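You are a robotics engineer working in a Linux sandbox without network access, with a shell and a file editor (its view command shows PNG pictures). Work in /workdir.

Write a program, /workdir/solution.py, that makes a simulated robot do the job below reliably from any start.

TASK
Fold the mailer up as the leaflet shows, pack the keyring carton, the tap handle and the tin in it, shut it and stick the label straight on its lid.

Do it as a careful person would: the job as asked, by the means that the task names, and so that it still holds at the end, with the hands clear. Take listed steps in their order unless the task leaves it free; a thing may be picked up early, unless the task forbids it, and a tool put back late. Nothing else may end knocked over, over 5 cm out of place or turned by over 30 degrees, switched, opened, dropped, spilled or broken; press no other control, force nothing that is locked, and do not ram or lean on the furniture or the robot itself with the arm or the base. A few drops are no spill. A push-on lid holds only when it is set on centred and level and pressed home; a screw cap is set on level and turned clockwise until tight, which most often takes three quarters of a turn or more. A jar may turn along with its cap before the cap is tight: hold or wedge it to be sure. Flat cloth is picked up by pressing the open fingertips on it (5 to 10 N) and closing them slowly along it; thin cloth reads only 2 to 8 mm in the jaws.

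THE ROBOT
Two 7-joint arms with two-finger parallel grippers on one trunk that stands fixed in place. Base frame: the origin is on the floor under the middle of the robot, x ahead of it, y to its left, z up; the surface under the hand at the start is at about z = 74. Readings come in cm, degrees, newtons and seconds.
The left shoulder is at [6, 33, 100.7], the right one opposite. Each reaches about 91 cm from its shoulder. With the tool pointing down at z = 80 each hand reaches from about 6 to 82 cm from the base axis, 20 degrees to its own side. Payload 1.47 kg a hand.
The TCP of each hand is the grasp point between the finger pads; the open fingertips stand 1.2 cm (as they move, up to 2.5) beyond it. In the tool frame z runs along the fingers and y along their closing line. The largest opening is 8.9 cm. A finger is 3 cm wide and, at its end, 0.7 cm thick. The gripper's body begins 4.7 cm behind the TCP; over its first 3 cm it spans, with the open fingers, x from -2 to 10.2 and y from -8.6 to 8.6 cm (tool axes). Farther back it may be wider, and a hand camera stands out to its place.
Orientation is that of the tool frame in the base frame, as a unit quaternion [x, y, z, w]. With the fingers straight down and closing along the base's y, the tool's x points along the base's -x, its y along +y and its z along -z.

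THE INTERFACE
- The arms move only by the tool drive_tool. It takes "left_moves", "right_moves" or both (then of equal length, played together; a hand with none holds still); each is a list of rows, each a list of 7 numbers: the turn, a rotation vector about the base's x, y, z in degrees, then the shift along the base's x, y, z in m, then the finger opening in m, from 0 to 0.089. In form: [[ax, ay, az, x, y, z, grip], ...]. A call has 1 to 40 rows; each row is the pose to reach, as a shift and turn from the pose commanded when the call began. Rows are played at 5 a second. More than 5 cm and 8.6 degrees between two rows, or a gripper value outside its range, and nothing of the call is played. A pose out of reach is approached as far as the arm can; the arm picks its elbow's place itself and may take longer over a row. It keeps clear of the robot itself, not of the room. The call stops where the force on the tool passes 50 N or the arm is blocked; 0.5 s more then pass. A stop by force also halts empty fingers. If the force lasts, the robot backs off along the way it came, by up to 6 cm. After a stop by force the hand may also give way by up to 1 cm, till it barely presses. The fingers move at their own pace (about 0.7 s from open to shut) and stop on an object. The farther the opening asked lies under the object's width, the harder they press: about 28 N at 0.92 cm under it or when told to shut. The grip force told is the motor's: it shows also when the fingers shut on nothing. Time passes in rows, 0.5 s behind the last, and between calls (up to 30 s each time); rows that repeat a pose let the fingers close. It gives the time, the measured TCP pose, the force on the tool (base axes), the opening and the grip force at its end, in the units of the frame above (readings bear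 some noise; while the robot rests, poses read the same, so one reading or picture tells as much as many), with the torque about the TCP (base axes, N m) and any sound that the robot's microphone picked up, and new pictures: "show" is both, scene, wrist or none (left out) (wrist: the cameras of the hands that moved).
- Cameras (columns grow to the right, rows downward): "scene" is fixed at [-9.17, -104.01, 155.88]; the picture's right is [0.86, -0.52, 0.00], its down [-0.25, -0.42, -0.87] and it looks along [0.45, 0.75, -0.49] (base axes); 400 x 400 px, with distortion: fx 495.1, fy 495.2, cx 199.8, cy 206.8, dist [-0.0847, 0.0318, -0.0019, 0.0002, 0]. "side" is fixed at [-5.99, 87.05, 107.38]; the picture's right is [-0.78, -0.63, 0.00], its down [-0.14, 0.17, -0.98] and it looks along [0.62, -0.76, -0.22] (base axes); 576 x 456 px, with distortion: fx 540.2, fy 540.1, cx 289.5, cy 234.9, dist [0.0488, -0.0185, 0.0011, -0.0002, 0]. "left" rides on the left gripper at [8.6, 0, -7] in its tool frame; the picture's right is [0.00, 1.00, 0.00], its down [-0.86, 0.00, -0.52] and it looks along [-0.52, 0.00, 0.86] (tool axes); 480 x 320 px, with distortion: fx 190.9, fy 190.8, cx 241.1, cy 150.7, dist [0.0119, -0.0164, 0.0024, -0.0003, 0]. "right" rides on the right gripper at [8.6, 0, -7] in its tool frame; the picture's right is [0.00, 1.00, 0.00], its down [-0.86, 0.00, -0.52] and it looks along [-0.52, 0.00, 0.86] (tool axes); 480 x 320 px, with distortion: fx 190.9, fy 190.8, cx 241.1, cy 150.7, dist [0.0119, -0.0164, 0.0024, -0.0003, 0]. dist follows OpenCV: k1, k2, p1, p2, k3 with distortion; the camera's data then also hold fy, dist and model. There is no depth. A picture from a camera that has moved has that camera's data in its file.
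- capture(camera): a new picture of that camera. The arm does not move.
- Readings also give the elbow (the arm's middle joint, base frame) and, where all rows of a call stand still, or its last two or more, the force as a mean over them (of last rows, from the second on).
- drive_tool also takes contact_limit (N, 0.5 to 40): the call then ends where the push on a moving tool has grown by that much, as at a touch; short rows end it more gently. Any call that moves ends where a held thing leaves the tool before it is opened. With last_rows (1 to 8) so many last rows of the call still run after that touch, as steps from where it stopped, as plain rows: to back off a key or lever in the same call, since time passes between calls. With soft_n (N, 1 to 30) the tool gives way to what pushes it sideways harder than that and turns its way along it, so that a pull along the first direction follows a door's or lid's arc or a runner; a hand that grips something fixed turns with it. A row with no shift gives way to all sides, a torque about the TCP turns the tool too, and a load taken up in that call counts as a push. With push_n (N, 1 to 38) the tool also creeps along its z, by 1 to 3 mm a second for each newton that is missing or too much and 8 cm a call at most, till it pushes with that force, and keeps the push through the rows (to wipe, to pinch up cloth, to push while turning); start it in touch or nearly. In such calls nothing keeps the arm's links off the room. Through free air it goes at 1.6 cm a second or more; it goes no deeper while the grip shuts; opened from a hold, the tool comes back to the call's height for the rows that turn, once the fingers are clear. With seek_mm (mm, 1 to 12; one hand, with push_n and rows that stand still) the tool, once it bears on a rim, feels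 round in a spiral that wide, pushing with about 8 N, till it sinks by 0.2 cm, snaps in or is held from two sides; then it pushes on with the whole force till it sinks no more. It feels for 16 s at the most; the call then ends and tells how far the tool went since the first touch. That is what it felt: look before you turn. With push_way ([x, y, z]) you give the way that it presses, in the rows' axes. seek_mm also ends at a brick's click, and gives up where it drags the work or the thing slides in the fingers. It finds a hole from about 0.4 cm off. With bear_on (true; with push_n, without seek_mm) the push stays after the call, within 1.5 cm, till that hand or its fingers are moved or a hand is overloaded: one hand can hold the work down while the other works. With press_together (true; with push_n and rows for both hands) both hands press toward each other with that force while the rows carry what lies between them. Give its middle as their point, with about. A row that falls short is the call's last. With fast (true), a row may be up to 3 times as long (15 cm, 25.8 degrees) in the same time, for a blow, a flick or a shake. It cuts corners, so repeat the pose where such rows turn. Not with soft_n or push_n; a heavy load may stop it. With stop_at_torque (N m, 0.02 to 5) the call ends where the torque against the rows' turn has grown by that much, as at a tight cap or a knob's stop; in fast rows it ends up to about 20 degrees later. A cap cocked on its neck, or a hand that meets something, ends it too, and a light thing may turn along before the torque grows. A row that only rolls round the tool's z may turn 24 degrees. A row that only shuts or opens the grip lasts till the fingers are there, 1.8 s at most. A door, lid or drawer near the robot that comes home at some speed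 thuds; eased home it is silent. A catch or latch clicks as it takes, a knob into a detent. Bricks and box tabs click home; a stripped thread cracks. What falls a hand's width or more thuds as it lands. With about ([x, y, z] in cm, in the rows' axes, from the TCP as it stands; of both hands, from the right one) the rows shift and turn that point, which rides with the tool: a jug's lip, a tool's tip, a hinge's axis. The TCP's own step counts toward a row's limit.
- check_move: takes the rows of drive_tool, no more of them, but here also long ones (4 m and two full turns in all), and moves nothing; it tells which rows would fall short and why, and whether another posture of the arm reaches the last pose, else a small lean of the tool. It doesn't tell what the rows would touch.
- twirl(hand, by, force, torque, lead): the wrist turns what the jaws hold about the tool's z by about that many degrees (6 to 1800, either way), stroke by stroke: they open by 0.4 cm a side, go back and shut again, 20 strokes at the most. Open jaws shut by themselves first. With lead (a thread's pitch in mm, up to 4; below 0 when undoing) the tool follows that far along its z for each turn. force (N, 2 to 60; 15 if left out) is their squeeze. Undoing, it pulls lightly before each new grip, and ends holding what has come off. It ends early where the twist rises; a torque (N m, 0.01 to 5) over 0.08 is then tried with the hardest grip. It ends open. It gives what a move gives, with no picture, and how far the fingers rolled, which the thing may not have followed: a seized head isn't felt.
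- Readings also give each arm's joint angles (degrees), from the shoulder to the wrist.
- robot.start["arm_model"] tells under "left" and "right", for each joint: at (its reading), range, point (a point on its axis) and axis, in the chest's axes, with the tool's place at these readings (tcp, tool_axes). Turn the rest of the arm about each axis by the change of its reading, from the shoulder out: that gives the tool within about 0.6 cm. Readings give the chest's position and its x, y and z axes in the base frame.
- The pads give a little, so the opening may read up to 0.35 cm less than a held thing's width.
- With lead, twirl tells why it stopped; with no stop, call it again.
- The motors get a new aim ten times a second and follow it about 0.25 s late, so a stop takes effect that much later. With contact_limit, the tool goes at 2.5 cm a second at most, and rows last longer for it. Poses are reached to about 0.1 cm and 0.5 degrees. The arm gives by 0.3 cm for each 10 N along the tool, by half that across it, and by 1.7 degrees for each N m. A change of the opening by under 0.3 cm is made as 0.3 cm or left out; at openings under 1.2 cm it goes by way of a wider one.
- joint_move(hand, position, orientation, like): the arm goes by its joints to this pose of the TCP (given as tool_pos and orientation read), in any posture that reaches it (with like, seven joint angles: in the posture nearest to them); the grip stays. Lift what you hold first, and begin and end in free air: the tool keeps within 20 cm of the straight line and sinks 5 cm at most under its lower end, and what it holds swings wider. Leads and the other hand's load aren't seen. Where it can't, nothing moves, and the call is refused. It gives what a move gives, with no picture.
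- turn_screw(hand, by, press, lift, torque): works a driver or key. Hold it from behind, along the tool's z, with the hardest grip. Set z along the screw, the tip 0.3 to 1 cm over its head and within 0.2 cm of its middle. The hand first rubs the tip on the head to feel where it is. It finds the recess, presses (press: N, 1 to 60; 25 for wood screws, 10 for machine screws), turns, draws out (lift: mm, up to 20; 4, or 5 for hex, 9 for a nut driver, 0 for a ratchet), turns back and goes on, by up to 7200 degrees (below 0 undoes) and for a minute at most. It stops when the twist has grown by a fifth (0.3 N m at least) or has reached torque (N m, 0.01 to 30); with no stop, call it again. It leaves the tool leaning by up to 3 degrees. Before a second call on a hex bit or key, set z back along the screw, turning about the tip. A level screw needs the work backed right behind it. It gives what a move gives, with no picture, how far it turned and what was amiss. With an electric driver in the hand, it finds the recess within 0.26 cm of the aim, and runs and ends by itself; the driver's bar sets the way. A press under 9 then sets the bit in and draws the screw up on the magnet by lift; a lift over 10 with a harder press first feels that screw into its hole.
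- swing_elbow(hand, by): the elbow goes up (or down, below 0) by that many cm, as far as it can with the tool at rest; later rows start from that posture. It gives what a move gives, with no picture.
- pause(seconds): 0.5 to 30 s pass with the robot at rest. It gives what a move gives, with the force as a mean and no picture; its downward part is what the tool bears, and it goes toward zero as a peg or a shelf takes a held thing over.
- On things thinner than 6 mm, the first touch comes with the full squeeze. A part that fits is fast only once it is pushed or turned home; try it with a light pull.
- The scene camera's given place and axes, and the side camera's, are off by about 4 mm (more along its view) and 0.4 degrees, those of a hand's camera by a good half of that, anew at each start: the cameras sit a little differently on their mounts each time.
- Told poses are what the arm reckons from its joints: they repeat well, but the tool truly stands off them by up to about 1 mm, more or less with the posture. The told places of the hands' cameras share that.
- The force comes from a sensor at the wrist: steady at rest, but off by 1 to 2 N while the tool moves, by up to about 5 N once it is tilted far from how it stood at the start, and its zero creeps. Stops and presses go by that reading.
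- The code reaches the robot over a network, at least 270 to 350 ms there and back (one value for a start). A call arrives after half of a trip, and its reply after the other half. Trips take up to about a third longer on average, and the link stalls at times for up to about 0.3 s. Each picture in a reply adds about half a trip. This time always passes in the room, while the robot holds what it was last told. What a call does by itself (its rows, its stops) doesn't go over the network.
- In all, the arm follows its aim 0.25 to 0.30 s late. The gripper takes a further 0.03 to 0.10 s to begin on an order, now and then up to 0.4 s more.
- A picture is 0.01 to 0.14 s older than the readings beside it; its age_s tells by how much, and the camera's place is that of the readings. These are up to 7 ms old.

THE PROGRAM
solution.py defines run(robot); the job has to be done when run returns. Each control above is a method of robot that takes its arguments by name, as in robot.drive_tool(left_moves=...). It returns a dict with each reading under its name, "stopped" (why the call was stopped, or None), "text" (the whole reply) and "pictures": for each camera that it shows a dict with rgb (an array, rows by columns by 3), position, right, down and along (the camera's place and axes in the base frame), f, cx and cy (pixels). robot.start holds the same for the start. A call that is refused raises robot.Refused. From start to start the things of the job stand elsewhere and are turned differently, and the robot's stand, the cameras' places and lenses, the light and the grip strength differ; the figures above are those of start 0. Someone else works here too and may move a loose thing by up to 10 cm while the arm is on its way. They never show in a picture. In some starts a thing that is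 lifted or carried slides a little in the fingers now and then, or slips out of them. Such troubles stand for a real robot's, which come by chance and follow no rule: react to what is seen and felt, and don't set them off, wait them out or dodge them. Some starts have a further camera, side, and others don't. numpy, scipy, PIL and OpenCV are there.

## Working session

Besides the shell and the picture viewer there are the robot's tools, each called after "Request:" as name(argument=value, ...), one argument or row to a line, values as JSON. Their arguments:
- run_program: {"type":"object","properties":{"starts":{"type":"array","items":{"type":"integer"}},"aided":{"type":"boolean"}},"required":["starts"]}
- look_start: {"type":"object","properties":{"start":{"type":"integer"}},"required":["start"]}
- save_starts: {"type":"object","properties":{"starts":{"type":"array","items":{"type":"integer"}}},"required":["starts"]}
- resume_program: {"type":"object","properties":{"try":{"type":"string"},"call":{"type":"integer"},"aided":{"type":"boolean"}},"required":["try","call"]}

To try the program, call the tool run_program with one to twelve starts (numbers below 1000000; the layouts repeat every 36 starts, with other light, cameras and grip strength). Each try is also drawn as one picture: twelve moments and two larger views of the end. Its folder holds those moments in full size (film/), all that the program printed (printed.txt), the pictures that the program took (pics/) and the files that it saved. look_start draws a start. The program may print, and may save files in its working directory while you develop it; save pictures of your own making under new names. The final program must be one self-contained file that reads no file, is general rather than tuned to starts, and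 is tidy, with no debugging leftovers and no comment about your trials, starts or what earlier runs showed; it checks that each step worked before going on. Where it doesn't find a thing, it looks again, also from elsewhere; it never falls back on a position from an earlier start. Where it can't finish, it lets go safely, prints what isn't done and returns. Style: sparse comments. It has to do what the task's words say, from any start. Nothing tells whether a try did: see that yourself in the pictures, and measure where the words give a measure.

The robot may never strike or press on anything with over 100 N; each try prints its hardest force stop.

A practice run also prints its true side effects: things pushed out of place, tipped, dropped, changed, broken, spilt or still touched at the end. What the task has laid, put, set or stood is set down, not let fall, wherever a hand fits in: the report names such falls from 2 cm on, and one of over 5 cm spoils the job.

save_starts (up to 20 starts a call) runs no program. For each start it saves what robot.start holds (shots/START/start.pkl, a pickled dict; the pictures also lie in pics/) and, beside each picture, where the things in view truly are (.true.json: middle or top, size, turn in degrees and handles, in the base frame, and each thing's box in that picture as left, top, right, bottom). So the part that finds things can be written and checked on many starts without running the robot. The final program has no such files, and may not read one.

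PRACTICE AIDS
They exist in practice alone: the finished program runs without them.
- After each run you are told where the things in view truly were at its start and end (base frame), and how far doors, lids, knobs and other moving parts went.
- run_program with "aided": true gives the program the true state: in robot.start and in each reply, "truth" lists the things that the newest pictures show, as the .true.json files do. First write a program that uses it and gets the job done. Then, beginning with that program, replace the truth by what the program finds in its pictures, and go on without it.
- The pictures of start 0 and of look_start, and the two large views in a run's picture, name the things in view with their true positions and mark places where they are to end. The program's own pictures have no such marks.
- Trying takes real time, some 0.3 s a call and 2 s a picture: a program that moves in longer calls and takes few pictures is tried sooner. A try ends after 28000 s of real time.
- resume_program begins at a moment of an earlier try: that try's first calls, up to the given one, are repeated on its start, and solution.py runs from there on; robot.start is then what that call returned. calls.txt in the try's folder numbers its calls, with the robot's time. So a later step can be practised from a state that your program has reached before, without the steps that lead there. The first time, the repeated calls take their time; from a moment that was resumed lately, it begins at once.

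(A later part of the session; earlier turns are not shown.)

```bash
cd /workdir && ls && wc -l src/* fold.py core.py
```

```text
__pycache__
arm.py
blank_avg.png
core.py
crop.py
dev.py
fake.py
fold.py
geo.py
keep
kin0.py
kin1.py
kin2.py
kin3.py
kin4.py
model.py
mont.py
old
pics
poses.pkl
runs
shots
solution.py
src
start0
summ.py
t1.py
t2.py
t3.py
t4.py
top.py
vis.py
vt.py
      0 src/__pycache__
    141 src/a_core.py
    104 src/b_arms.py
    120 src/c_mailer.py
    276 src/d_eyes.py
    328 fold.py
    183 core.py
   1152 totalwc: src/__pycache__: Is a directory
```

```bash
cd /workdir && cat src/a_core.py src/b_arms.py
```

```text
"""Folds a cardboard mailer, packs three things in it, shuts it and labels it.

Lengths are in cm and angles in degrees. The mailer's frame has its origin under the middle of the base,
u toward the lid, v to the left and h up. s is 1 for the left hand or side and -1 for the right.
"""
import copy
import re

import cv2
import numpy as np
from scipy.spatial.transform import Rotation as Rot

TABLE = 74.0
HAND = {1: 'left', -1: 'right'}
DOWN = Rot.from_quat([0, 1, 0, 0])
UP = np.array([0, 0, 1.0])
CARD = 0.27
HALF_U, HALF_V, EAR_V, WALL = 5.15, 9.33, 9.0, 6.83
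OUTER, TOP, INNER, LID, FLAP = 6.79, 0.7, 6.58, 9.94, 6.08


class Trouble(Exception):
    """A move went wrong; the step may be tried again."""


class Unfinished(Exception):
    """The job can't go on."""


def rx(d): return Rot.from_euler('x', d, degrees=True)
def ry(d): return Rot.from_euler('y', d, degrees=True)
def rz(d): return Rot.from_euler('z', d, degrees=True)
def cos(d): return np.cos(np.radians(d))
def sin(d): return np.sin(np.radians(d))
def ray(d): return np.array([cos(d), sin(d)])
def bearing(d): return np.degrees(np.arctan2(d[1], d[0]))
def norm(d): return np.linalg.norm(d, axis=-1)
def wrap(d, period=360): return (d + period / 2) % period - period / 2
def ramp(x, x0, x1, y0, y1): return float(np.interp(x, [x0, x1], [y0, y1]))


def tool(s, lean=0, roll=0, pitch=0):
    """Hand s leans to its own side and (pitch) to the robot; roll 0 has the camera in front, 90 inward."""
    return ry(-pitch) * rx(-s * lean) * rz(s * roll) * DOWN


def tip_length(grip):
    return float(np.interp(grip, [0, 3, 6, 7.5, 8.9], [2.45, 2.47, 2.08, 1.72, 1.2]))


class Frame:
    def __init__(self, origin, yaw, z=TABLE):
        self.o = np.array([origin[0], origin[1], z], float)
        self.yaw = yaw
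        self.R = rz(yaw)

    def at(self, p): return self.o + self.R.apply(p)
    def local(self, p): return self.R.inv().apply(np.asarray(p, float) - self.o)

    def tip(self, p, R, grip=0, x=0, y=0):
        """The pose that puts the point (x, y) of the fingertips' plane at p."""
        R = self.R * R
        return self.at(p) - R.apply([x, y, tip_length(grip)]), R, grip


def between(a, b, step=4.0, turn=8.4, count=None):
    """Poses from a (left out) to b."""
    spin = (b[1] * a[1].inv()).as_rotvec()
    count = count or max(1, int(np.ceil(max(norm(b[0] - a[0]) / step, np.degrees(norm(spin)) / turn) - 1e-6)))
    return [(a[0] + (b[0] - a[0]) * t, Rot.from_rotvec(spin * t) * a[1], a[2] + (b[2] - a[2]) * t)
            for t in np.arange(1, count + 1) / count]


def rolling(a, b):
    """The two straight ways from pose a to pose b: rolling the short way round, and the long way."""
    def split(R):
        z = R.apply(UP)
        axis = np.cross(-UP, z)
        tilt = axis / max(norm(axis), 1e-9) * np.arccos(np.clip(-z[2], -1, 1))
        return tilt, bearing(Rot.from_rotvec(-tilt).apply(R.apply([-1, 0, 0])))
    (tilt0, roll0), (tilt1, roll1) = split(a[1]), split(b[1])
    short, ways = wrap(roll1 - roll0), []
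    for turn in (short, short - np.copysign(360, short)):
        count = int(max(norm(b[0] - a[0]) / 4.5, np.hypot(turn, np.degrees(norm(tilt1 - tilt0))) / 8)) + 1
        ways.append([(a[0] + (b[0] - a[0]) * t, Rot.from_rotvec(tilt0 + (tilt1 - tilt0) * t) * rz(roll0 + turn * t) * DOWN,
                      a[2] + (b[2] - a[2]) * t) for t in np.arange(1, count + 1) / count])
    return ways


class Chain:
    """An arm's kinematics, for many postures at once. Like the robot, it follows the tool with the least joint motion."""

    def __init__(self, s, model, chest):
        self.s, self.at, self.limits = s, np.array(model['at']), np.array(model['range'])
        self.points, self.axes = np.array(model['point']) + chest, np.array(model['axis'])
        self.tcp, self.turn = np.array(model['tcp']) + chest, np.array(model['tool_axes']).T
        self.skew = [np.cross(np.eye(3), a / norm(a)) for a in self.axes]
        self.seeds = np.random.default_rng(0).uniform([-90, -50, -90, 60, -130, 20, -180], [90, 60, 90, 140, 130, 120, 180], (160, 7))

    def place(self, q):
        M, t, points, axes = np.tile(np.eye(3), (len(q), 1, 1)), np.zeros((len(q), 3)), [], []
        for p, a, K, by in zip(self.points, self.axes, self.skew, np.radians(q - self.at).T[..., None, None]):
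            points.append(M @ p + t)
            axes.append(M @ a)
            M = M @ (np.eye(3) + np.sin(by) * K + (1 - np.cos(by)) * (K @ K))
            t = points[-1] - M @ p
        return M @ self.tcp + t, M @ self.turn, np.stack(points, 1), np.stack(axes, 1)

    def reach(self, q, pose, steps=6):
        goal = pose[1].as_matrix()
        for step in range(steps + 1):
            p, M, points, axes = self.place(q)
            error = np.c_[(pose[0] - p) / 25, Rot.from_matrix(goal @ M.transpose(0, 2, 1)).as_rotvec()]
            there = norm(error) < 4e-3
            if there.all() or step == steps:
                return q, there, points
            J = np.concatenate([np.cross(axes, p[:, None] - points) / 25, axes], 2)
            change = (J @ np.linalg.solve(J.transpose(0, 2, 1) @ J + 1e-4 * np.eye(6), error[..., None]))[..., 0]
            q = q + np.degrees(change * np.minimum(1, 0.4 / (np.abs(change).max(1, keepdims=True) + 1e-9)))

    def postures(self, pose):
        q, there, _ = self.reach(self.seeds, pose, 25)
        return wrap(q[there])

    def follow(self, q, way):
        """How much room each posture keeps along the way, in degrees: to the stops, to singular places and to the table."""
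        room = np.full(len(q), 90.0)
        for pose in way:
            alive = room > -60
            if not alive.any():
                break
            before = q[alive]
            now, there, points = self.reach(before, pose)
            elbow, wrist = points[:, 3], points[:, 5]
            room[alive] = np.min([
                room[alive], (now - self.limits[:, 0]).min(1), (self.limits[:, 1] - now).min(1), np.where(there, 90, -90),
                now[:, 3] - 30, 35 - np.abs(now - before).max(1),
                2 * (elbow[:, 2] - TABLE - 18), 2 * (self.s * elbow[:, 1] - 12), 4 * (wrist[:, 2] - TABLE - 9)], 0)
            q = q.copy()
            q[alive] = now
        return room
from a_core import *


class Arms:
    def __init__(self, robot):
        self.robot, self.last, self.loaded = robot, robot.start, False
        self.chains = {s: Chain(s, robot.start['arm_model'][HAND[s]], robot.start['chest position']) for s in HAND}
        self.cmd = {s: (*self.pose(s), min(8.9, self.opening(s))) for s in HAND}
        self.heard = ''

    def pose(self, s): return np.array(self.last[HAND[s] + '_tool_pos'], float), Rot.from_quat(self.last[HAND[s] + '_orientation'])
    def force(self, s): return np.array(self.last[HAND[s] + '_ft_force'], float)
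    def opening(self, s): return float(self.last[HAND[s] + '_opening'])
    def joints(self, s): return np.array([self.last[HAND[s] + '_joint angles']], float)
    def sync(self, s): self.cmd[s] = (*self.pose(s), self.cmd[s][2])

    def shifted(self, s, d, grip=None):
        p, R, g = self.cmd[s]
        return p + d, R, g if grip is None else grip

    def rows(self, way, s, step, turn):
        return [row for a, b in zip([self.cmd[s], *way], way) for row in between(a, b, step, turn)]

    def go(self, s, way, step=4.5, turn=8.4, dwell=0, **options):
        """Drives hand s through [(position, rotation, opening), ...]; False where it ended at the touch asked for."""
        rows = self.rows(way, s, step, turn) + [way[-1]] * dwell
        while rows:
            part, (p0, R0, _), other = rows[:40], self.cmd[s], self.cmd[-s]
            moves = [[*np.degrees((R * R0.inv()).as_rotvec()).tolist(), *((p - p0) / 100).tolist(),
                      float(np.clip(g / 100, 0, 0.089))] for p, R, g in part]
            self.last = self.robot.drive_tool(**{HAND[s] + '_moves': moves}, **options)
            stopped, text = self.last['stopped'], self.last['text']
            self.heard += ' '.join(re.findall('heard: (.*)', text))
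            cut = re.search(r'(?:stopped in|out of reach.*?) row (\d+)', stopped or text)
            done = min(int(cut.group(1)), len(part)) if cut else len(part)
            self.cmd[s], rows = part[done - 1], rows[done:]
            if stopped or cut or 'push_n' in options:
                self.sync(s)
            if stopped:
                self.sync(-s)
                if 'as much as was asked' in stopped:
                    return False
                if self.loaded or 'left the tool' not in stopped:
                    raise Trouble(stopped)
                if norm(other[0] - self.cmd[-s][0]) > 0.1:
                    self.go(-s, [other])
                rows = self.rows([part[done - 1], *rows], s, step, turn)
            elif cut:
                if norm(self.cmd[s][0] - part[done - 1][0]) > 1 or (self.cmd[s][1] * part[done - 1][1].inv()).magnitude() > 0.1:
                    raise Trouble(f'the {HAND[s]} arm fell short')
                rows = self.rows(rows, s, step, turn)
        return True

    def room(self, s, way):
        chain = self.chains[s]
        return chain.follow(chain.postures(way[0]), way).max(initial=-90)

    def prepare(self, s, way, park):
        """Brings the hand to the way's first pose, in a posture from which the arm can follow the rest.

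        The posture is changed, where that is needed, in the free air at park.
        """
        chain, now = self.chains[s], self.joints(s)
        leads = rolling(self.cmd[s], way[0])
        rooms = [chain.follow(now, lead + way)[0] for lead in leads]
        pick = int(rooms[0] < min(rooms[1], 10))
        if rooms[pick] < 10:
            there = (park, *way[0][1:])
            postures = chain.postures(there)
            room = chain.follow(postures, between(there, way[0]) + way)
            ranked = np.argsort(0.02 * np.abs(postures - now).sum(1) - np.minimum(room, 16))
            for k in [k for k in ranked if room[k] > rooms[pick] + 3][:4]:
                try:
                    self.go(s, [(park, self.cmd[s][1], there[2])])
                except Trouble:
                    pass
                try:
                    self.last = self.robot.joint_move(hand=HAND[s], position=park.tolist(), orientation=there[1].as_quat().tolist(),
                                                      like=postures[k].tolist())
                except self.robot.Refused:
                    continue
                self.sync(s)
                break
            leads = rolling(self.cmd[s], way[0])
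            pick = int(np.argmax([min(chain.follow(self.joints(s), lead + way)[0], 10) for lead in leads]))
        self.go(s, leads[pick])


class Rehearsal(Arms):
    """Stands in for the arms and only notes the poses asked of them."""

    def __init__(self, arms):
        self.cmd, self.loaded, self.heard, self.way = dict(arms.cmd), False, '', []

    def pose(self, s): return self.cmd[s][:2]
    def force(self, s): return np.full(3, np.nan)
    def opening(self, s): return np.nan

    def go(self, s, way, **_):
        if not self.way:
            self.cmd[s] = way[0]
        self.way += self.rows(way, s, 4.5, 8.4)
        self.cmd[s] = way[-1]
        return True
```

```bash
cd /workdir && cat src/c_mailer.py src/d_eyes.py
```

```text
from a_core import *


def mirrored(half): return half + [(u, -v) for u, v in half[::-1]]


def make_panels():
    """name: (parent, point on the crease, outward direction, outline), all as the blank lies flat."""
    panels = {
        'base': (None, None, None, mirrored([(-5.15, 9.33), (5.15, 9.33)])),
        'front': ('base', (-5.15, 0), (-1, 0), mirrored([(-5.15, 9), (-11.98, 9), (-11.98, 1), (-11.25, 0.7), (-10.98, 0.01)])),
        'back': ('base', (5.15, 0), (1, 0), mirrored([(5.15, 9), (11.98, 9)])),
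        'lid': ('back', (11.98, 0), (1, 0), mirrored([(11.98, 8.22), (21.92, 8.22)])),
        'flap': ('lid', (21.92, 0), (1, 0), mirrored([(21.92, 7.8), (26.2, 7.8), (27.47, 7.27), (28, 6)]))}
    for s in HAND:
        def add(name, parent, v, outline):
            panels[name, s] = parent, (0, s * v), (0, s), [(a, s * b) for a, b in outline]
        add('outer', 'base', 9.33, [(-5.15, 9.33), (5.15, 9.33), (5.15, 16.12), (-5.15, 16.12)])
        add('top', ('outer', s), 16.12, [(-4.8, 16.12), (4.8, 16.12), (4.8, 16.82), (-4.8, 16.82)])
        add('inner', ('top', s), 16.82, [(-4.8, 16.82), (4.8, 16.82), (4.5, 23.4), (-4.5, 23.4)])
        for name, e in (('front', -1), ('back', 1)):
            add(name + ' ear', name, 9, [(e * 5.5, 9), (e * 11.65, 9), (e * 11.65, 11.2), (e * 10.3, 13.6), (e * 5.5, 13.6)])
        add('wing', 'lid', 8.22, [(12.1, 8.22), (21, 8.22), (19, 14.1), (16.3, 14.1), (15, 12.7), (13.5, 11)])
    return panels


PANELS = make_panels()
CREASES = list(PANELS)[1:]


class Plan:
    """A raster of a level area: cell (i, j) lies at corner + (i, j) * cell."""

    def __init__(self, corner, size, cell):
        self.corner, self.cell = np.array(corner, float), cell
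        self.shape = tuple(int(n / cell) + 1 for n in size)

    def points(self, z):
        grid = np.moveaxis(np.indices(self.shape), 0, -1) * self.cell + self.corner
        return np.dstack([grid, np.full(self.shape, z)])

    def paint(self, outlines):
        raster = np.zeros(self.shape, np.uint8)
        for k, outline in enumerate(outlines):
            corners = (np.array(outline)[:, 1::-1] - self.corner[::-1]) / self.cell
            cv2.fillPoly(raster, [np.round(16 * corners).astype(np.int32)], k + 1, shift=4)
        return raster

    def gaps(self, outlines):
        """The distance of each cell from the outlines; below zero inside them."""
        inside = (self.paint(outlines) > 0).astype(np.uint8)
        return self.cell * (cv2.distanceTransform(1 - inside, cv2.DIST_L2, 5) - cv2.distanceTransform(inside, cv2.DIST_L2, 5))

    def read(self, raster, points):
        index = np.clip((points[..., :2] - self.corner) / self.cell + 0.5, 0, np.array(self.shape) - 1).astype(int)
        return raster[index[..., 0], index[..., 1]]


def rim(outline, spacing):
    """Points along an outline, and the outward direction at each."""
    corners = np.array(outline, float)
    sides = np.roll(corners, -1, 0) - corners
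    sense = np.sign(np.sum(corners[:, 0] * sides[:, 1] - corners[:, 1] * sides[:, 0]))
    rows = [[*(a + d * (k + 0.5) / n), *(sense * d[::-1] * [1, -1] / norm(d))]
            for a, d, n in zip(corners, sides, np.round(norm(sides) / spacing).astype(int)) for k in range(n)]
    return np.hsplit(np.reshape(rows, (-1, 4)), 2)


def rectangle(u0, u1, v0, v1): return [(u0, v0), (u1, v0), (u1, v1), (u0, v1)]


SHEET = Plan((-13, -25), (42, 50), 0.05)
OWNER = SHEET.paint([panel[3] for panel in PANELS.values()])


class Mailer:
    """The mailer's shape for a state: x, y and yaw, then the angles of CREASES."""

    def __init__(self):
        rims = [rim(panel[3], 0.8) for panel in PANELS.values()]
        self.panel = np.concatenate([np.full(len(points), k) for k, (points, _) in enumerate(rims)])
        self.flat, self.outward = (np.concatenate(part) for part in zip(*rims))
        self.cut = SHEET.read(OWNER, self.flat + 0.17 * self.outward) == 0

    def places(self, state):
        """For each panel, the turn and shift that take the flat blank's middle plane to where it stands."""
        places = {'base': (rz(state[2]).as_matrix(), np.array([*state[:2], TABLE + CARD / 2]))}
        axes = np.cross([(*PANELS[name][2], 0) for name in CREASES], UP)
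        for name, turn in zip(CREASES, Rot.from_rotvec(axes * np.radians(state[3:])[:, None]).as_matrix()):
            (M, t), point = places[PANELS[name][0]], np.array([*PANELS[name][1], 0.0])
            places[name] = M @ turn, t + M @ (point - turn @ point)
        return [np.array(part) for part in zip(*places.values())]

    def edges(self, state, eye):
        """Points on the edges of the faces turned to the eye, with the directions along and off the edge."""
        M, t = (part[self.panel] for part in self.places(state))
        points, outward, face = t + np.einsum('nij,nj->ni', M[..., :2], self.flat), np.einsum('nij,nj->ni', M[..., :2], self.outward), M[..., 2]
        side = np.sign(np.sum((eye - points) * face, 1))[:, None]
        return points + side * face * CARD / 2, np.cross(face, outward), outward

    def depths(self, state, eye, points):
        """Where the sight lines through the points meet each panel, as parts of the way to the point."""
        M, t = self.places(state)
        start, way = np.einsum('ki,kij->kj', eye - t, M), np.einsum('ni,kij->nkj', points - eye, M)
        part = (np.sign(start[:, 2]) * CARD / 2 - start[:, 2]) / np.where(way[..., 2] == 0, 1e-9, way[..., 2])
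        met = SHEET.read(OWNER, start + part[..., None] * way) == np.arange(1, len(M) + 1)
        return np.where(met & (part > 0), part, np.inf)

    def telling(self, state, eye):
        """Which edge points end a green face, as seen from the eye: on the outline, and on brown cuts within it."""
        points, along, outward = self.edges(state, eye)
        sight = (points - eye) / norm(points - eye)[:, None]
        across = np.cross(along, sight)
        broad = np.sum(across * outward, 1)
        across *= (np.sign(broad) / np.maximum(norm(across), 1e-6))[:, None]
        seen = self.depths(state, eye, points - 0.2 * outward).min(1) > 1 - 0.15 / norm(points - eye)
        beyond = self.depths(state, eye, points + 0.45 * across).min(1)
        seen &= (np.abs(broad) > 0.2) & (beyond > 1 - 0.5 / norm(points - eye))
        outline = seen & np.isinf(beyond)
        return outline, seen & ~outline & self.cut & (np.sum(sight * outward, 1) < -0.45)
from c_mailer import *


def block(x, y, z): return np.array([(a, b, c) for a in x for b in y for c in z], float)


def robot_solids(arms):
    """Both arms and hands, as the corners of convex pieces."""
    solids = []
    for s in HAND:
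        (p, R), half = arms.pose(s), arms.opening(s) / 2
        tip, wide = tip_length(2 * half), 6.2 + 0.58 * half
        parts = [block((-2.2, 3.9), (-5.5, 5.5), (-4.5, -7.5)), block((-5.9, 3.9), (-5.5, 5.5), (-7.5, -14)),
                 block((3.9, 10.4), (-2.4, 2.4), (-6.3, -13))]
        for e in (1, -1):
            knuckle = block((-1.7, 1.7), (e * (half - 0.2), e * (half + 1.5)), (tip - 4.3,))
            parts.append(np.r_[knuckle, block((-1.7, 1.7), (e * (half - 0.2), e * (half + 0.9)), (tip + 0.15,))])
            parts.append(np.r_[knuckle, block((-2.1, 2.1), (0, e * wide), (tip - 6.3, -7))])
        solids += [p + R.apply(part) for part in parts]
        joints = arms.chains[s].place(arms.joints(s))[2][0]
        bones = [joints[0] - 30 * UP, joints[0], joints[3], joints[5], joints[6] - R.apply([0, 0, 9]), p - R.apply([0, 0, 17])]
        for a, b, r in zip(bones, bones[1:], (7, 7, 6, 5.5, 4.5)):
            ball = np.r_[block(*[(-r, r)] * 3) * 0.65, 1.1 * r * np.eye(3), -1.1 * r * np.eye(3)]
            solids += [np.r_[a + (b - a) * t + ball, a + (b - a) * (t + 0.25) + ball] for t in (0, 0.25, 0.5, 0.75)]
    return solids


def lookup(image, pixels, outside=0.0):
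    shape, pixels = pixels.shape[:-1], pixels.reshape(-1, 2).astype(np.float32)
    padded = np.r_[pixels, np.zeros((-len(pixels) % 1024, 2), np.float32)].reshape(-1, 1024, 2)
    values = cv2.remap(image, padded, None, cv2.INTER_LINEAR, borderValue=(outside,) * 4)
    return values.reshape(-1, *image.shape[2:])[:len(pixels)].reshape(shape + image.shape[2:])


class View:
    """A picture. mount is the camera's error, shared by its pictures: a shift and a turn in its own axes."""

    def __init__(self, name, picture, mount, solids):
        self.name, self.mount, self.eye = name, mount, np.array(picture['position'], float)
        self.axes = np.array([picture[k] for k in ('right', 'down', 'along')], float)
        self.focal, self.middle = np.array([picture['f'], picture.get('fy', picture['f'])]), np.array([picture['cx'], picture['cy']]) - 0.5
        self.lens = picture.get('dist', np.zeros(5))
        self.rgb = cv2.GaussianBlur(picture['rgb'].astype(np.float32), (0, 0), 0.6)
        r, g, b = np.moveaxis(self.rgb, -1, 0)
        self.tint = g - r
        self.green = np.clip(np.minimum(g - r, 2 * (g - b)) / (g + r + 20) / 0.1 - 0.4, 0, 1)
        self.robot = np.full(r.shape, 1e3, np.float32)
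        for depth, solid in sorted(((norm(solid - self.eye).min(), solid) for solid in solids), key=lambda d: -d[0]):
            if ((solid - self.eye) @ self.axes[2]).min() > 0.8:
                cv2.fillConvexPoly(self.robot, cv2.convexHull(np.round(self.project(solid)).astype(np.int32)), float(depth))
        self.robot = cv2.erode(self.robot, np.ones((5, 5)))

    def project(self, points, change=0):
        mount = self.mount + change
        d = ((points - self.eye) @ self.axes.T - mount[:3]) @ Rot.from_rotvec(np.radians(mount[3:])).as_matrix()
        x, y = (d[..., k] / np.maximum(d[..., 2], 0.1) for k in (0, 1))
        k1, k2, p1, p2, k3 = self.lens
        r2 = np.minimum(x * x + y * y, 2.6)
        bent = 1 + r2 * (k1 + r2 * (k2 + r2 * k3))
        x, y = np.clip(x, -9, 9), np.clip(y, -9, 9)
        return np.stack([x * bent + 2 * p1 * x * y + p2 * (r2 + 2 * x * x),
                         y * bent + 2 * p2 * x * y + p1 * (r2 + 2 * y * y)], -1) * self.focal + self.middle

    def shows(self, points):
        pixels = self.project(points)
        inside = ((pixels > 2) & (pixels < np.array(self.robot.shape[::-1]) - 3)).all(-1)
        return inside & (lookup(self.robot, pixels) > norm(points - self.eye) + 2)

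    def across(self, points, along, outward):
        """The pixels of edge points, and the outward direction across the edge in the picture."""
        pixels = self.project(points)
        normal = (self.project(points + 0.1 * along) - pixels)[:, ::-1] * [1, -1]
        normal *= np.sign(np.sum(normal * (self.project(points + 0.1 * outward) - pixels), 1))[:, None]
        return pixels, normal / np.maximum(norm(normal), 1e-9)[:, None]

    def steps(self, image, inside, pixels, normal, reach):
        """Where within reach the image falls most steeply going outward, and by how much."""
        way = np.arange(-reach - 2, reach + 2.01, 0.5)
        line = pixels[:, None] + way[:, None] * normal[:, None]
        values, held = lookup(image, line), lookup(inside, line)
        fall = values[:, :-4] - values[:, 4:]
        a, b, c = fall[:, :-2], fall[:, 1:-1], fall[:, 2:]
        peak = np.maximum(b, 0) * (b >= a) * (b >= c) * (held[:, :-6] > 0.5)
        place = way[3:-3] + 0.25 * (c - a) / np.maximum(2 * b - a - c, 1e-3)
        best = np.arange(len(peak)), (peak * np.exp(-0.5 * (way[3:-3] / reach) ** 2)).argmax(1)
        return np.clip(place[best], -reach - 1, reach + 1), peak[best]


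def refine(views, edges, chosen, contrast, start, spread, reaches, calibrate=False):
    """Fits a shape's state to the edges in the views; with calibrate, the cameras' mounts too.

    Returns the state, its standard errors and the share of the edge points that were found in their place.
    """
    free, state = np.flatnonzero(spread), start.astype(float)
    mounts = {view.name: view.mount for view in views} if calibrate else {}
    prior = 1 / np.concatenate([spread[free]] + [np.repeat([0.22, 0.22] if name in HAND.values() else [0.5, 0.4], 3) for name in mounts])
    for reach in reaches:
        normal_matrix, found = np.diag(prior ** 2), []
        gradient = prior ** 2 * np.concatenate([(start - state)[free]] + [-mount for mount in mounts.values()])
        for view in views:
            points, along, outward = edges(state, view.eye)
            keep = chosen(state, view.eye) & view.shows(points)
            if keep.sum() < 5:
                continue
            points = points[keep]
            pixels, normal = view.across(points, along[keep], outward[keep])
            span = max(1.5, round(2 * reach * view.focal[0] / np.median(norm(points - view.eye))) / 2)
            miss, fall = view.steps(*contrast(view), pixels, normal, span)
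            moved = [view.project(edges(state + 0.01 * np.eye(len(state))[k], view.eye)[0][keep]) for k in free]
            moved += [view.project(points, 0.01 * (name == view.name) * row) for name in mounts for row in np.eye(6)]
            J = np.sum((np.array(moved) - pixels) * normal, 2).T / 0.01
            slack = max(0.6, span / 3)
            weight = np.clip(fall / 12 - 0.4, 0, 1) / (1 + (miss / slack) ** 2) / (4 * slack ** 2)
            normal_matrix += J.T @ (weight[:, None] * J)
            gradient += J.T @ (weight * miss)
            found += list((fall > 6) & (np.abs(miss) < 1.3))
        change = np.linalg.solve(normal_matrix, gradient)
        state[free] += change[:len(free)]
        for mount, part in zip(mounts.values(), change[len(free):].reshape(-1, 6)):
            mount += part
    errors = np.zeros(len(state))
    errors[free] = np.sqrt(np.diag(np.linalg.inv(normal_matrix)))[:len(free)]
    return state, errors, np.mean(found) if len(found) > 20 else 0


class Item:
    def __init__(self, name, outline, width, thick, period, hue, level):
        self.name, self.outline, self.width, self.thick, self.period = name, np.array(outline), width, thick, period
        self.hue, self.level = np.array(hue), level


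CARTON = Item('keyring carton', rectangle(-4.25, 4.25, -2.5, 2.5), 5.0, 1.7, 180, (0, 3), 0.9)
TIN = Item('tin', [2.7 * ray(a) for a in range(0, 360, 15)], 5.4, 1.8, 0, (-6, -3), 1.7)
HANDLE = Item('tap handle', mirrored([(-6.45, 0.85), (-4.3, 0.85), (-4.3, 1.05), (6.45, 1.45)]), 2.6, 1.8, 360, (8, 0), 1.0)
ITEMS = CARTON, TIN, HANDLE
LABEL, LABEL_Z = rectangle(-2.2, 2.2, -4.45, 4.45), TABLE + 7.55
FEEDER = rectangle(0.2, 12, -6, 6)


def placed(outline, frame): return frame.at(np.c_[outline, np.zeros(len(outline))])[:, :2]


def match(plan, layers, yaws, z):
    """The frame at which the sum over the layers (image, outlines, from gap, to gap) of the image's mean in that band is highest."""
    best = -np.inf, None
    radius = plan.cell * np.ceil(max(norm(np.concatenate(outlines)).max() + far for _, outlines, _, far in layers) / plan.cell + 1)
    patch = Plan((-radius, -radius), (2 * radius + 1e-6,) * 2, plan.cell)
    for yaw in yaws:
        score = 0
        for image, outlines, near, far in layers:
            gaps = patch.gaps([placed(outline, Frame((0, 0), yaw)) for outline in outlines])
            band = ((gaps > near) & (gaps <= far)).astype(np.float32)
            score = score + cv2.filter2D(image.astype(np.float32), -1, band / band.sum(), borderType=cv2.BORDER_REPLICATE)
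        if score.max() > best[0]:
            best = score.max(), Frame(plan.corner + plan.cell * np.array(np.unravel_index(score.argmax(), score.shape)), yaw, z)
    return best


def whiteness(view):
    white = cv2.morphologyEx(view.rgb.min(2), cv2.MORPH_CLOSE, np.ones((5, 5)))
    return white, np.ones_like(white)


class Eyes:
    def __init__(self, arms):
        self.arms, self.mailer, self.mounts = arms, Mailer(), {}
        self.fixed = [name for name in arms.robot.start['pictures'] if name not in HAND.values()]

    def take(self, name):
        picture = self.arms.robot.capture(camera=name)['pictures'][name]
        return View(name, picture, self.mounts.setdefault(name, np.zeros(6)), robot_solids(self.arms))

    def search(self, views, state, span, yaws):
        """The mailer's state with the place and yaw, among those near, at which its outline has green within and none without."""
        steps = np.arange(-span, span + 0.1, 1.2)
        shifts = np.array([(x, y, 0) for x in steps for y in steps])
        best = -np.inf, state
        for yaw in yaws:
            trial, score = np.r_[state[:2], yaw, state[3:]], np.zeros(len(shifts))
            for view in views:
                keep = np.flatnonzero(self.mailer.telling(trial, view.eye)[0])[::3]
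                points, _, outward = (part[keep] for part in self.mailer.edges(trial, view.eye))
                inner, outer = (lookup(view.green, view.project(points + gap * outward + shifts[:, None])) for gap in (-1.1, 1.1))
                score += (inner - outer).sum(1)
            if score.max() > best[0]:
                best = score.max(), trial + np.pad(shifts[score.argmax()], (0, len(state) - 3))
        return best[1]

    def fit(self, views, state, spread, reaches=(1.2, 0.8, 0.5, 0.3, 0.3), calibrate=False):
        return refine(views, self.mailer.edges, lambda *at: np.any(self.mailer.telling(*at), 0),
                      lambda view: (view.tint, view.green), state, spread, reaches, calibrate)

    def green_map(self, views, plan):
        """Where the table is green in the pictures that show it."""
        points = plan.points(TABLE)
        shown = [view.shows(points) for view in views]
        return sum(lookup(view.green, view.project(points)) * k for view, k in zip(views, shown)) > 0.6 * sum(shown)

    def find_blank(self, views):
        """The flat blank's state, or None."""
        plan = Plan((15, -60), (80, 120), 0.5)
        green = cv2.morphologyEx(self.green_map(views, plan).astype(np.uint8), cv2.MORPH_OPEN, np.ones((9, 9)))
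        count, _, stats, middles = cv2.connectedComponentsWithStats(green)
        if count < 2:
            return None
        middle = plan.corner + plan.cell * middles[1 + stats[1:, cv2.CC_STAT_AREA].argmax()][::-1]
        state = self.search(views[-2:], np.r_[middle, np.zeros(1 + len(CREASES))], 9.6, range(0, 360, 6))
        state, _, found = self.fit(views, state, np.r_[3, 3, 6, np.zeros(len(CREASES))], (2, 1.5, 1, 0.5, 0.3, 0.3), True)
        return state if found > 0.6 else None

    def table_edge(self, views):
        """The x at which the warm colour of the table begins."""
        plan, rise = Plan((15, -45), (45, 90), 0.25), 0
        points = plan.points(TABLE)
        for view in views:
            pixels = view.project(points)
            r, _, b = np.moveaxis(lookup(view.rgb, pixels), -1, 0)
            warm, clear = (r - b) / (r + b + 30), view.shows(points) & (lookup(view.green, pixels) < 0.1)
            rise = rise + (np.clip(warm[4:] - warm[:-4], -0.08, 0.08) * (clear[4:] & clear[:-4])).sum(1)
        return plan.corner[0] + plan.cell * (2 + np.convolve(rise, np.ones(3), 'same').argmax())

    def table_colour(self, view, edge):
        points = Plan((edge + 2, -45), (42, 90), 1.0).points(TABLE)
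        pixels = view.project(points[view.shows(points)])
        colours = np.log(lookup(view.rgb, pixels[lookup(view.green, pixels) < 0.1]) + 10)
        if len(colours) < 50:
            return None
        colours = colours[np.argsort(colours[:, 0] - colours[:, 2])][len(colours) // 4:]
        return np.median(colours, 0)

    def unlike_table(self, view, points, edge, cell):
        """How each point's colour differs from that of the table about it: in two hues and in brightness."""
        colour = self.table_colour(view, edge)
        if colour is None:
            return np.zeros(points.shape), np.zeros(points.shape[:2], bool)
        shown = view.shows(points)
        off = (np.log(lookup(view.rgb, view.project(points)) + 10) - colour) @ [[1, 0, 1 / 3], [-1, 1, 1 / 3], [0, -1, 1 / 3]]
        plain = (shown & (norm(off[..., :2] * [1.5, 1]) < 0.1) & (np.abs(off[..., 2]) < 0.6)).astype(float)
        def smooth(image): return cv2.GaussianBlur(image, (0, 0), 4 / cell)
        return off - smooth(off * plain[..., None]) / (smooth(plain)[..., None] + 0.01), shown

    def find_item(self, item, view, plan, edge, state, floor=0, yaws=None):
        """(score, frame) of the place in the plan that looks most like the item."""
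        points = plan.points(TABLE + floor + item.level)
        off, shown = self.unlike_table(view, points, edge, plan.cell)
        odd = np.clip(np.maximum(norm(off[..., :2] * [1.5, 1]) / 0.12, np.maximum(off[..., 2] / 0.2, -off[..., 2] / 0.5)) - 0.4, 0, 1)
        hue = np.clip(off[..., :2] @ item.hue, 0, 1)
        card = np.isfinite(self.mailer.depths(state, view.eye, points[::2, ::2].reshape(-1, 3)).min(1))
        card = cv2.resize(card.reshape(points[::2, ::2].shape[:2]).astype(np.uint8), plan.shape[::-1]) > 0
        odd[card & (lookup(view.green, view.project(points)) > 0.2)] = 0
        layers = [(np.where(shown, odd * (0.6 + 0.4 * hue), 0.3), [item.outline], -9, 0), (-np.where(shown, odd, 0.3), [item.outline], 0.2, 1.5)]
        return match(plan, layers, np.arange(0, item.period or 1, 9) if yaws is None else yaws, TABLE + floor)

    def find_label(self, view, plan, edge):
        """(score, frame) of the label, white at the front of its dark feeder."""
        points = plan.points(LABEL_Z)
        colour = self.table_colour(view, edge)
        if colour is None:
            return -np.inf, None
        pixels, shown = view.project(points), view.shows(points) & (points[..., 0] > edge - 2)
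        shown &= lookup(view.green, pixels) < 0.3
        dark = np.clip((colour[0] - np.log(lookup(view.rgb[..., 0].copy(), pixels) + 10)) / 0.4, 0, 1) * shown
        white = np.clip((np.log(lookup(whiteness(view)[0], pixels) + 10) - colour[2]) / 0.3, 0, 1) * shown
        layers = [(dark, [rectangle(2.8, 12, -6, 6)], -9, 0), (0.5 * white - 0.7 * dark * (1 - white), [LABEL], -9, 0), (-0.5 * dark, [FEEDER], 0.5, 3)]
        return match(plan, layers, range(0, 360, 8), LABEL_Z)

    def fit_label(self, view, frame, reaches=(1, 0.7, 0.4, 0.25, 0.25)):
        """The label's frame, fitted to its edges, and the share of them that was found."""
        flat, outward = rim(LABEL, 0.3)
        keep = (flat[:, 0] < -0.6) | (flat[:, 0] > 1.1)
        def edges(state, _):
            F = Frame(state[:2], state[2], frame.o[2])
            out = F.R.apply(np.c_[outward, np.zeros(len(flat))])
            return F.at(np.c_[flat, np.zeros(len(flat))]), np.cross(UP, out), out
        state, _, found = refine([view], edges, lambda *_: keep, whiteness, np.r_[frame.o[:2], frame.yaw], np.array([1.5, 1.5, 10]), reaches)
        return Frame(state[:2], state[2], frame.o[2]), found
```

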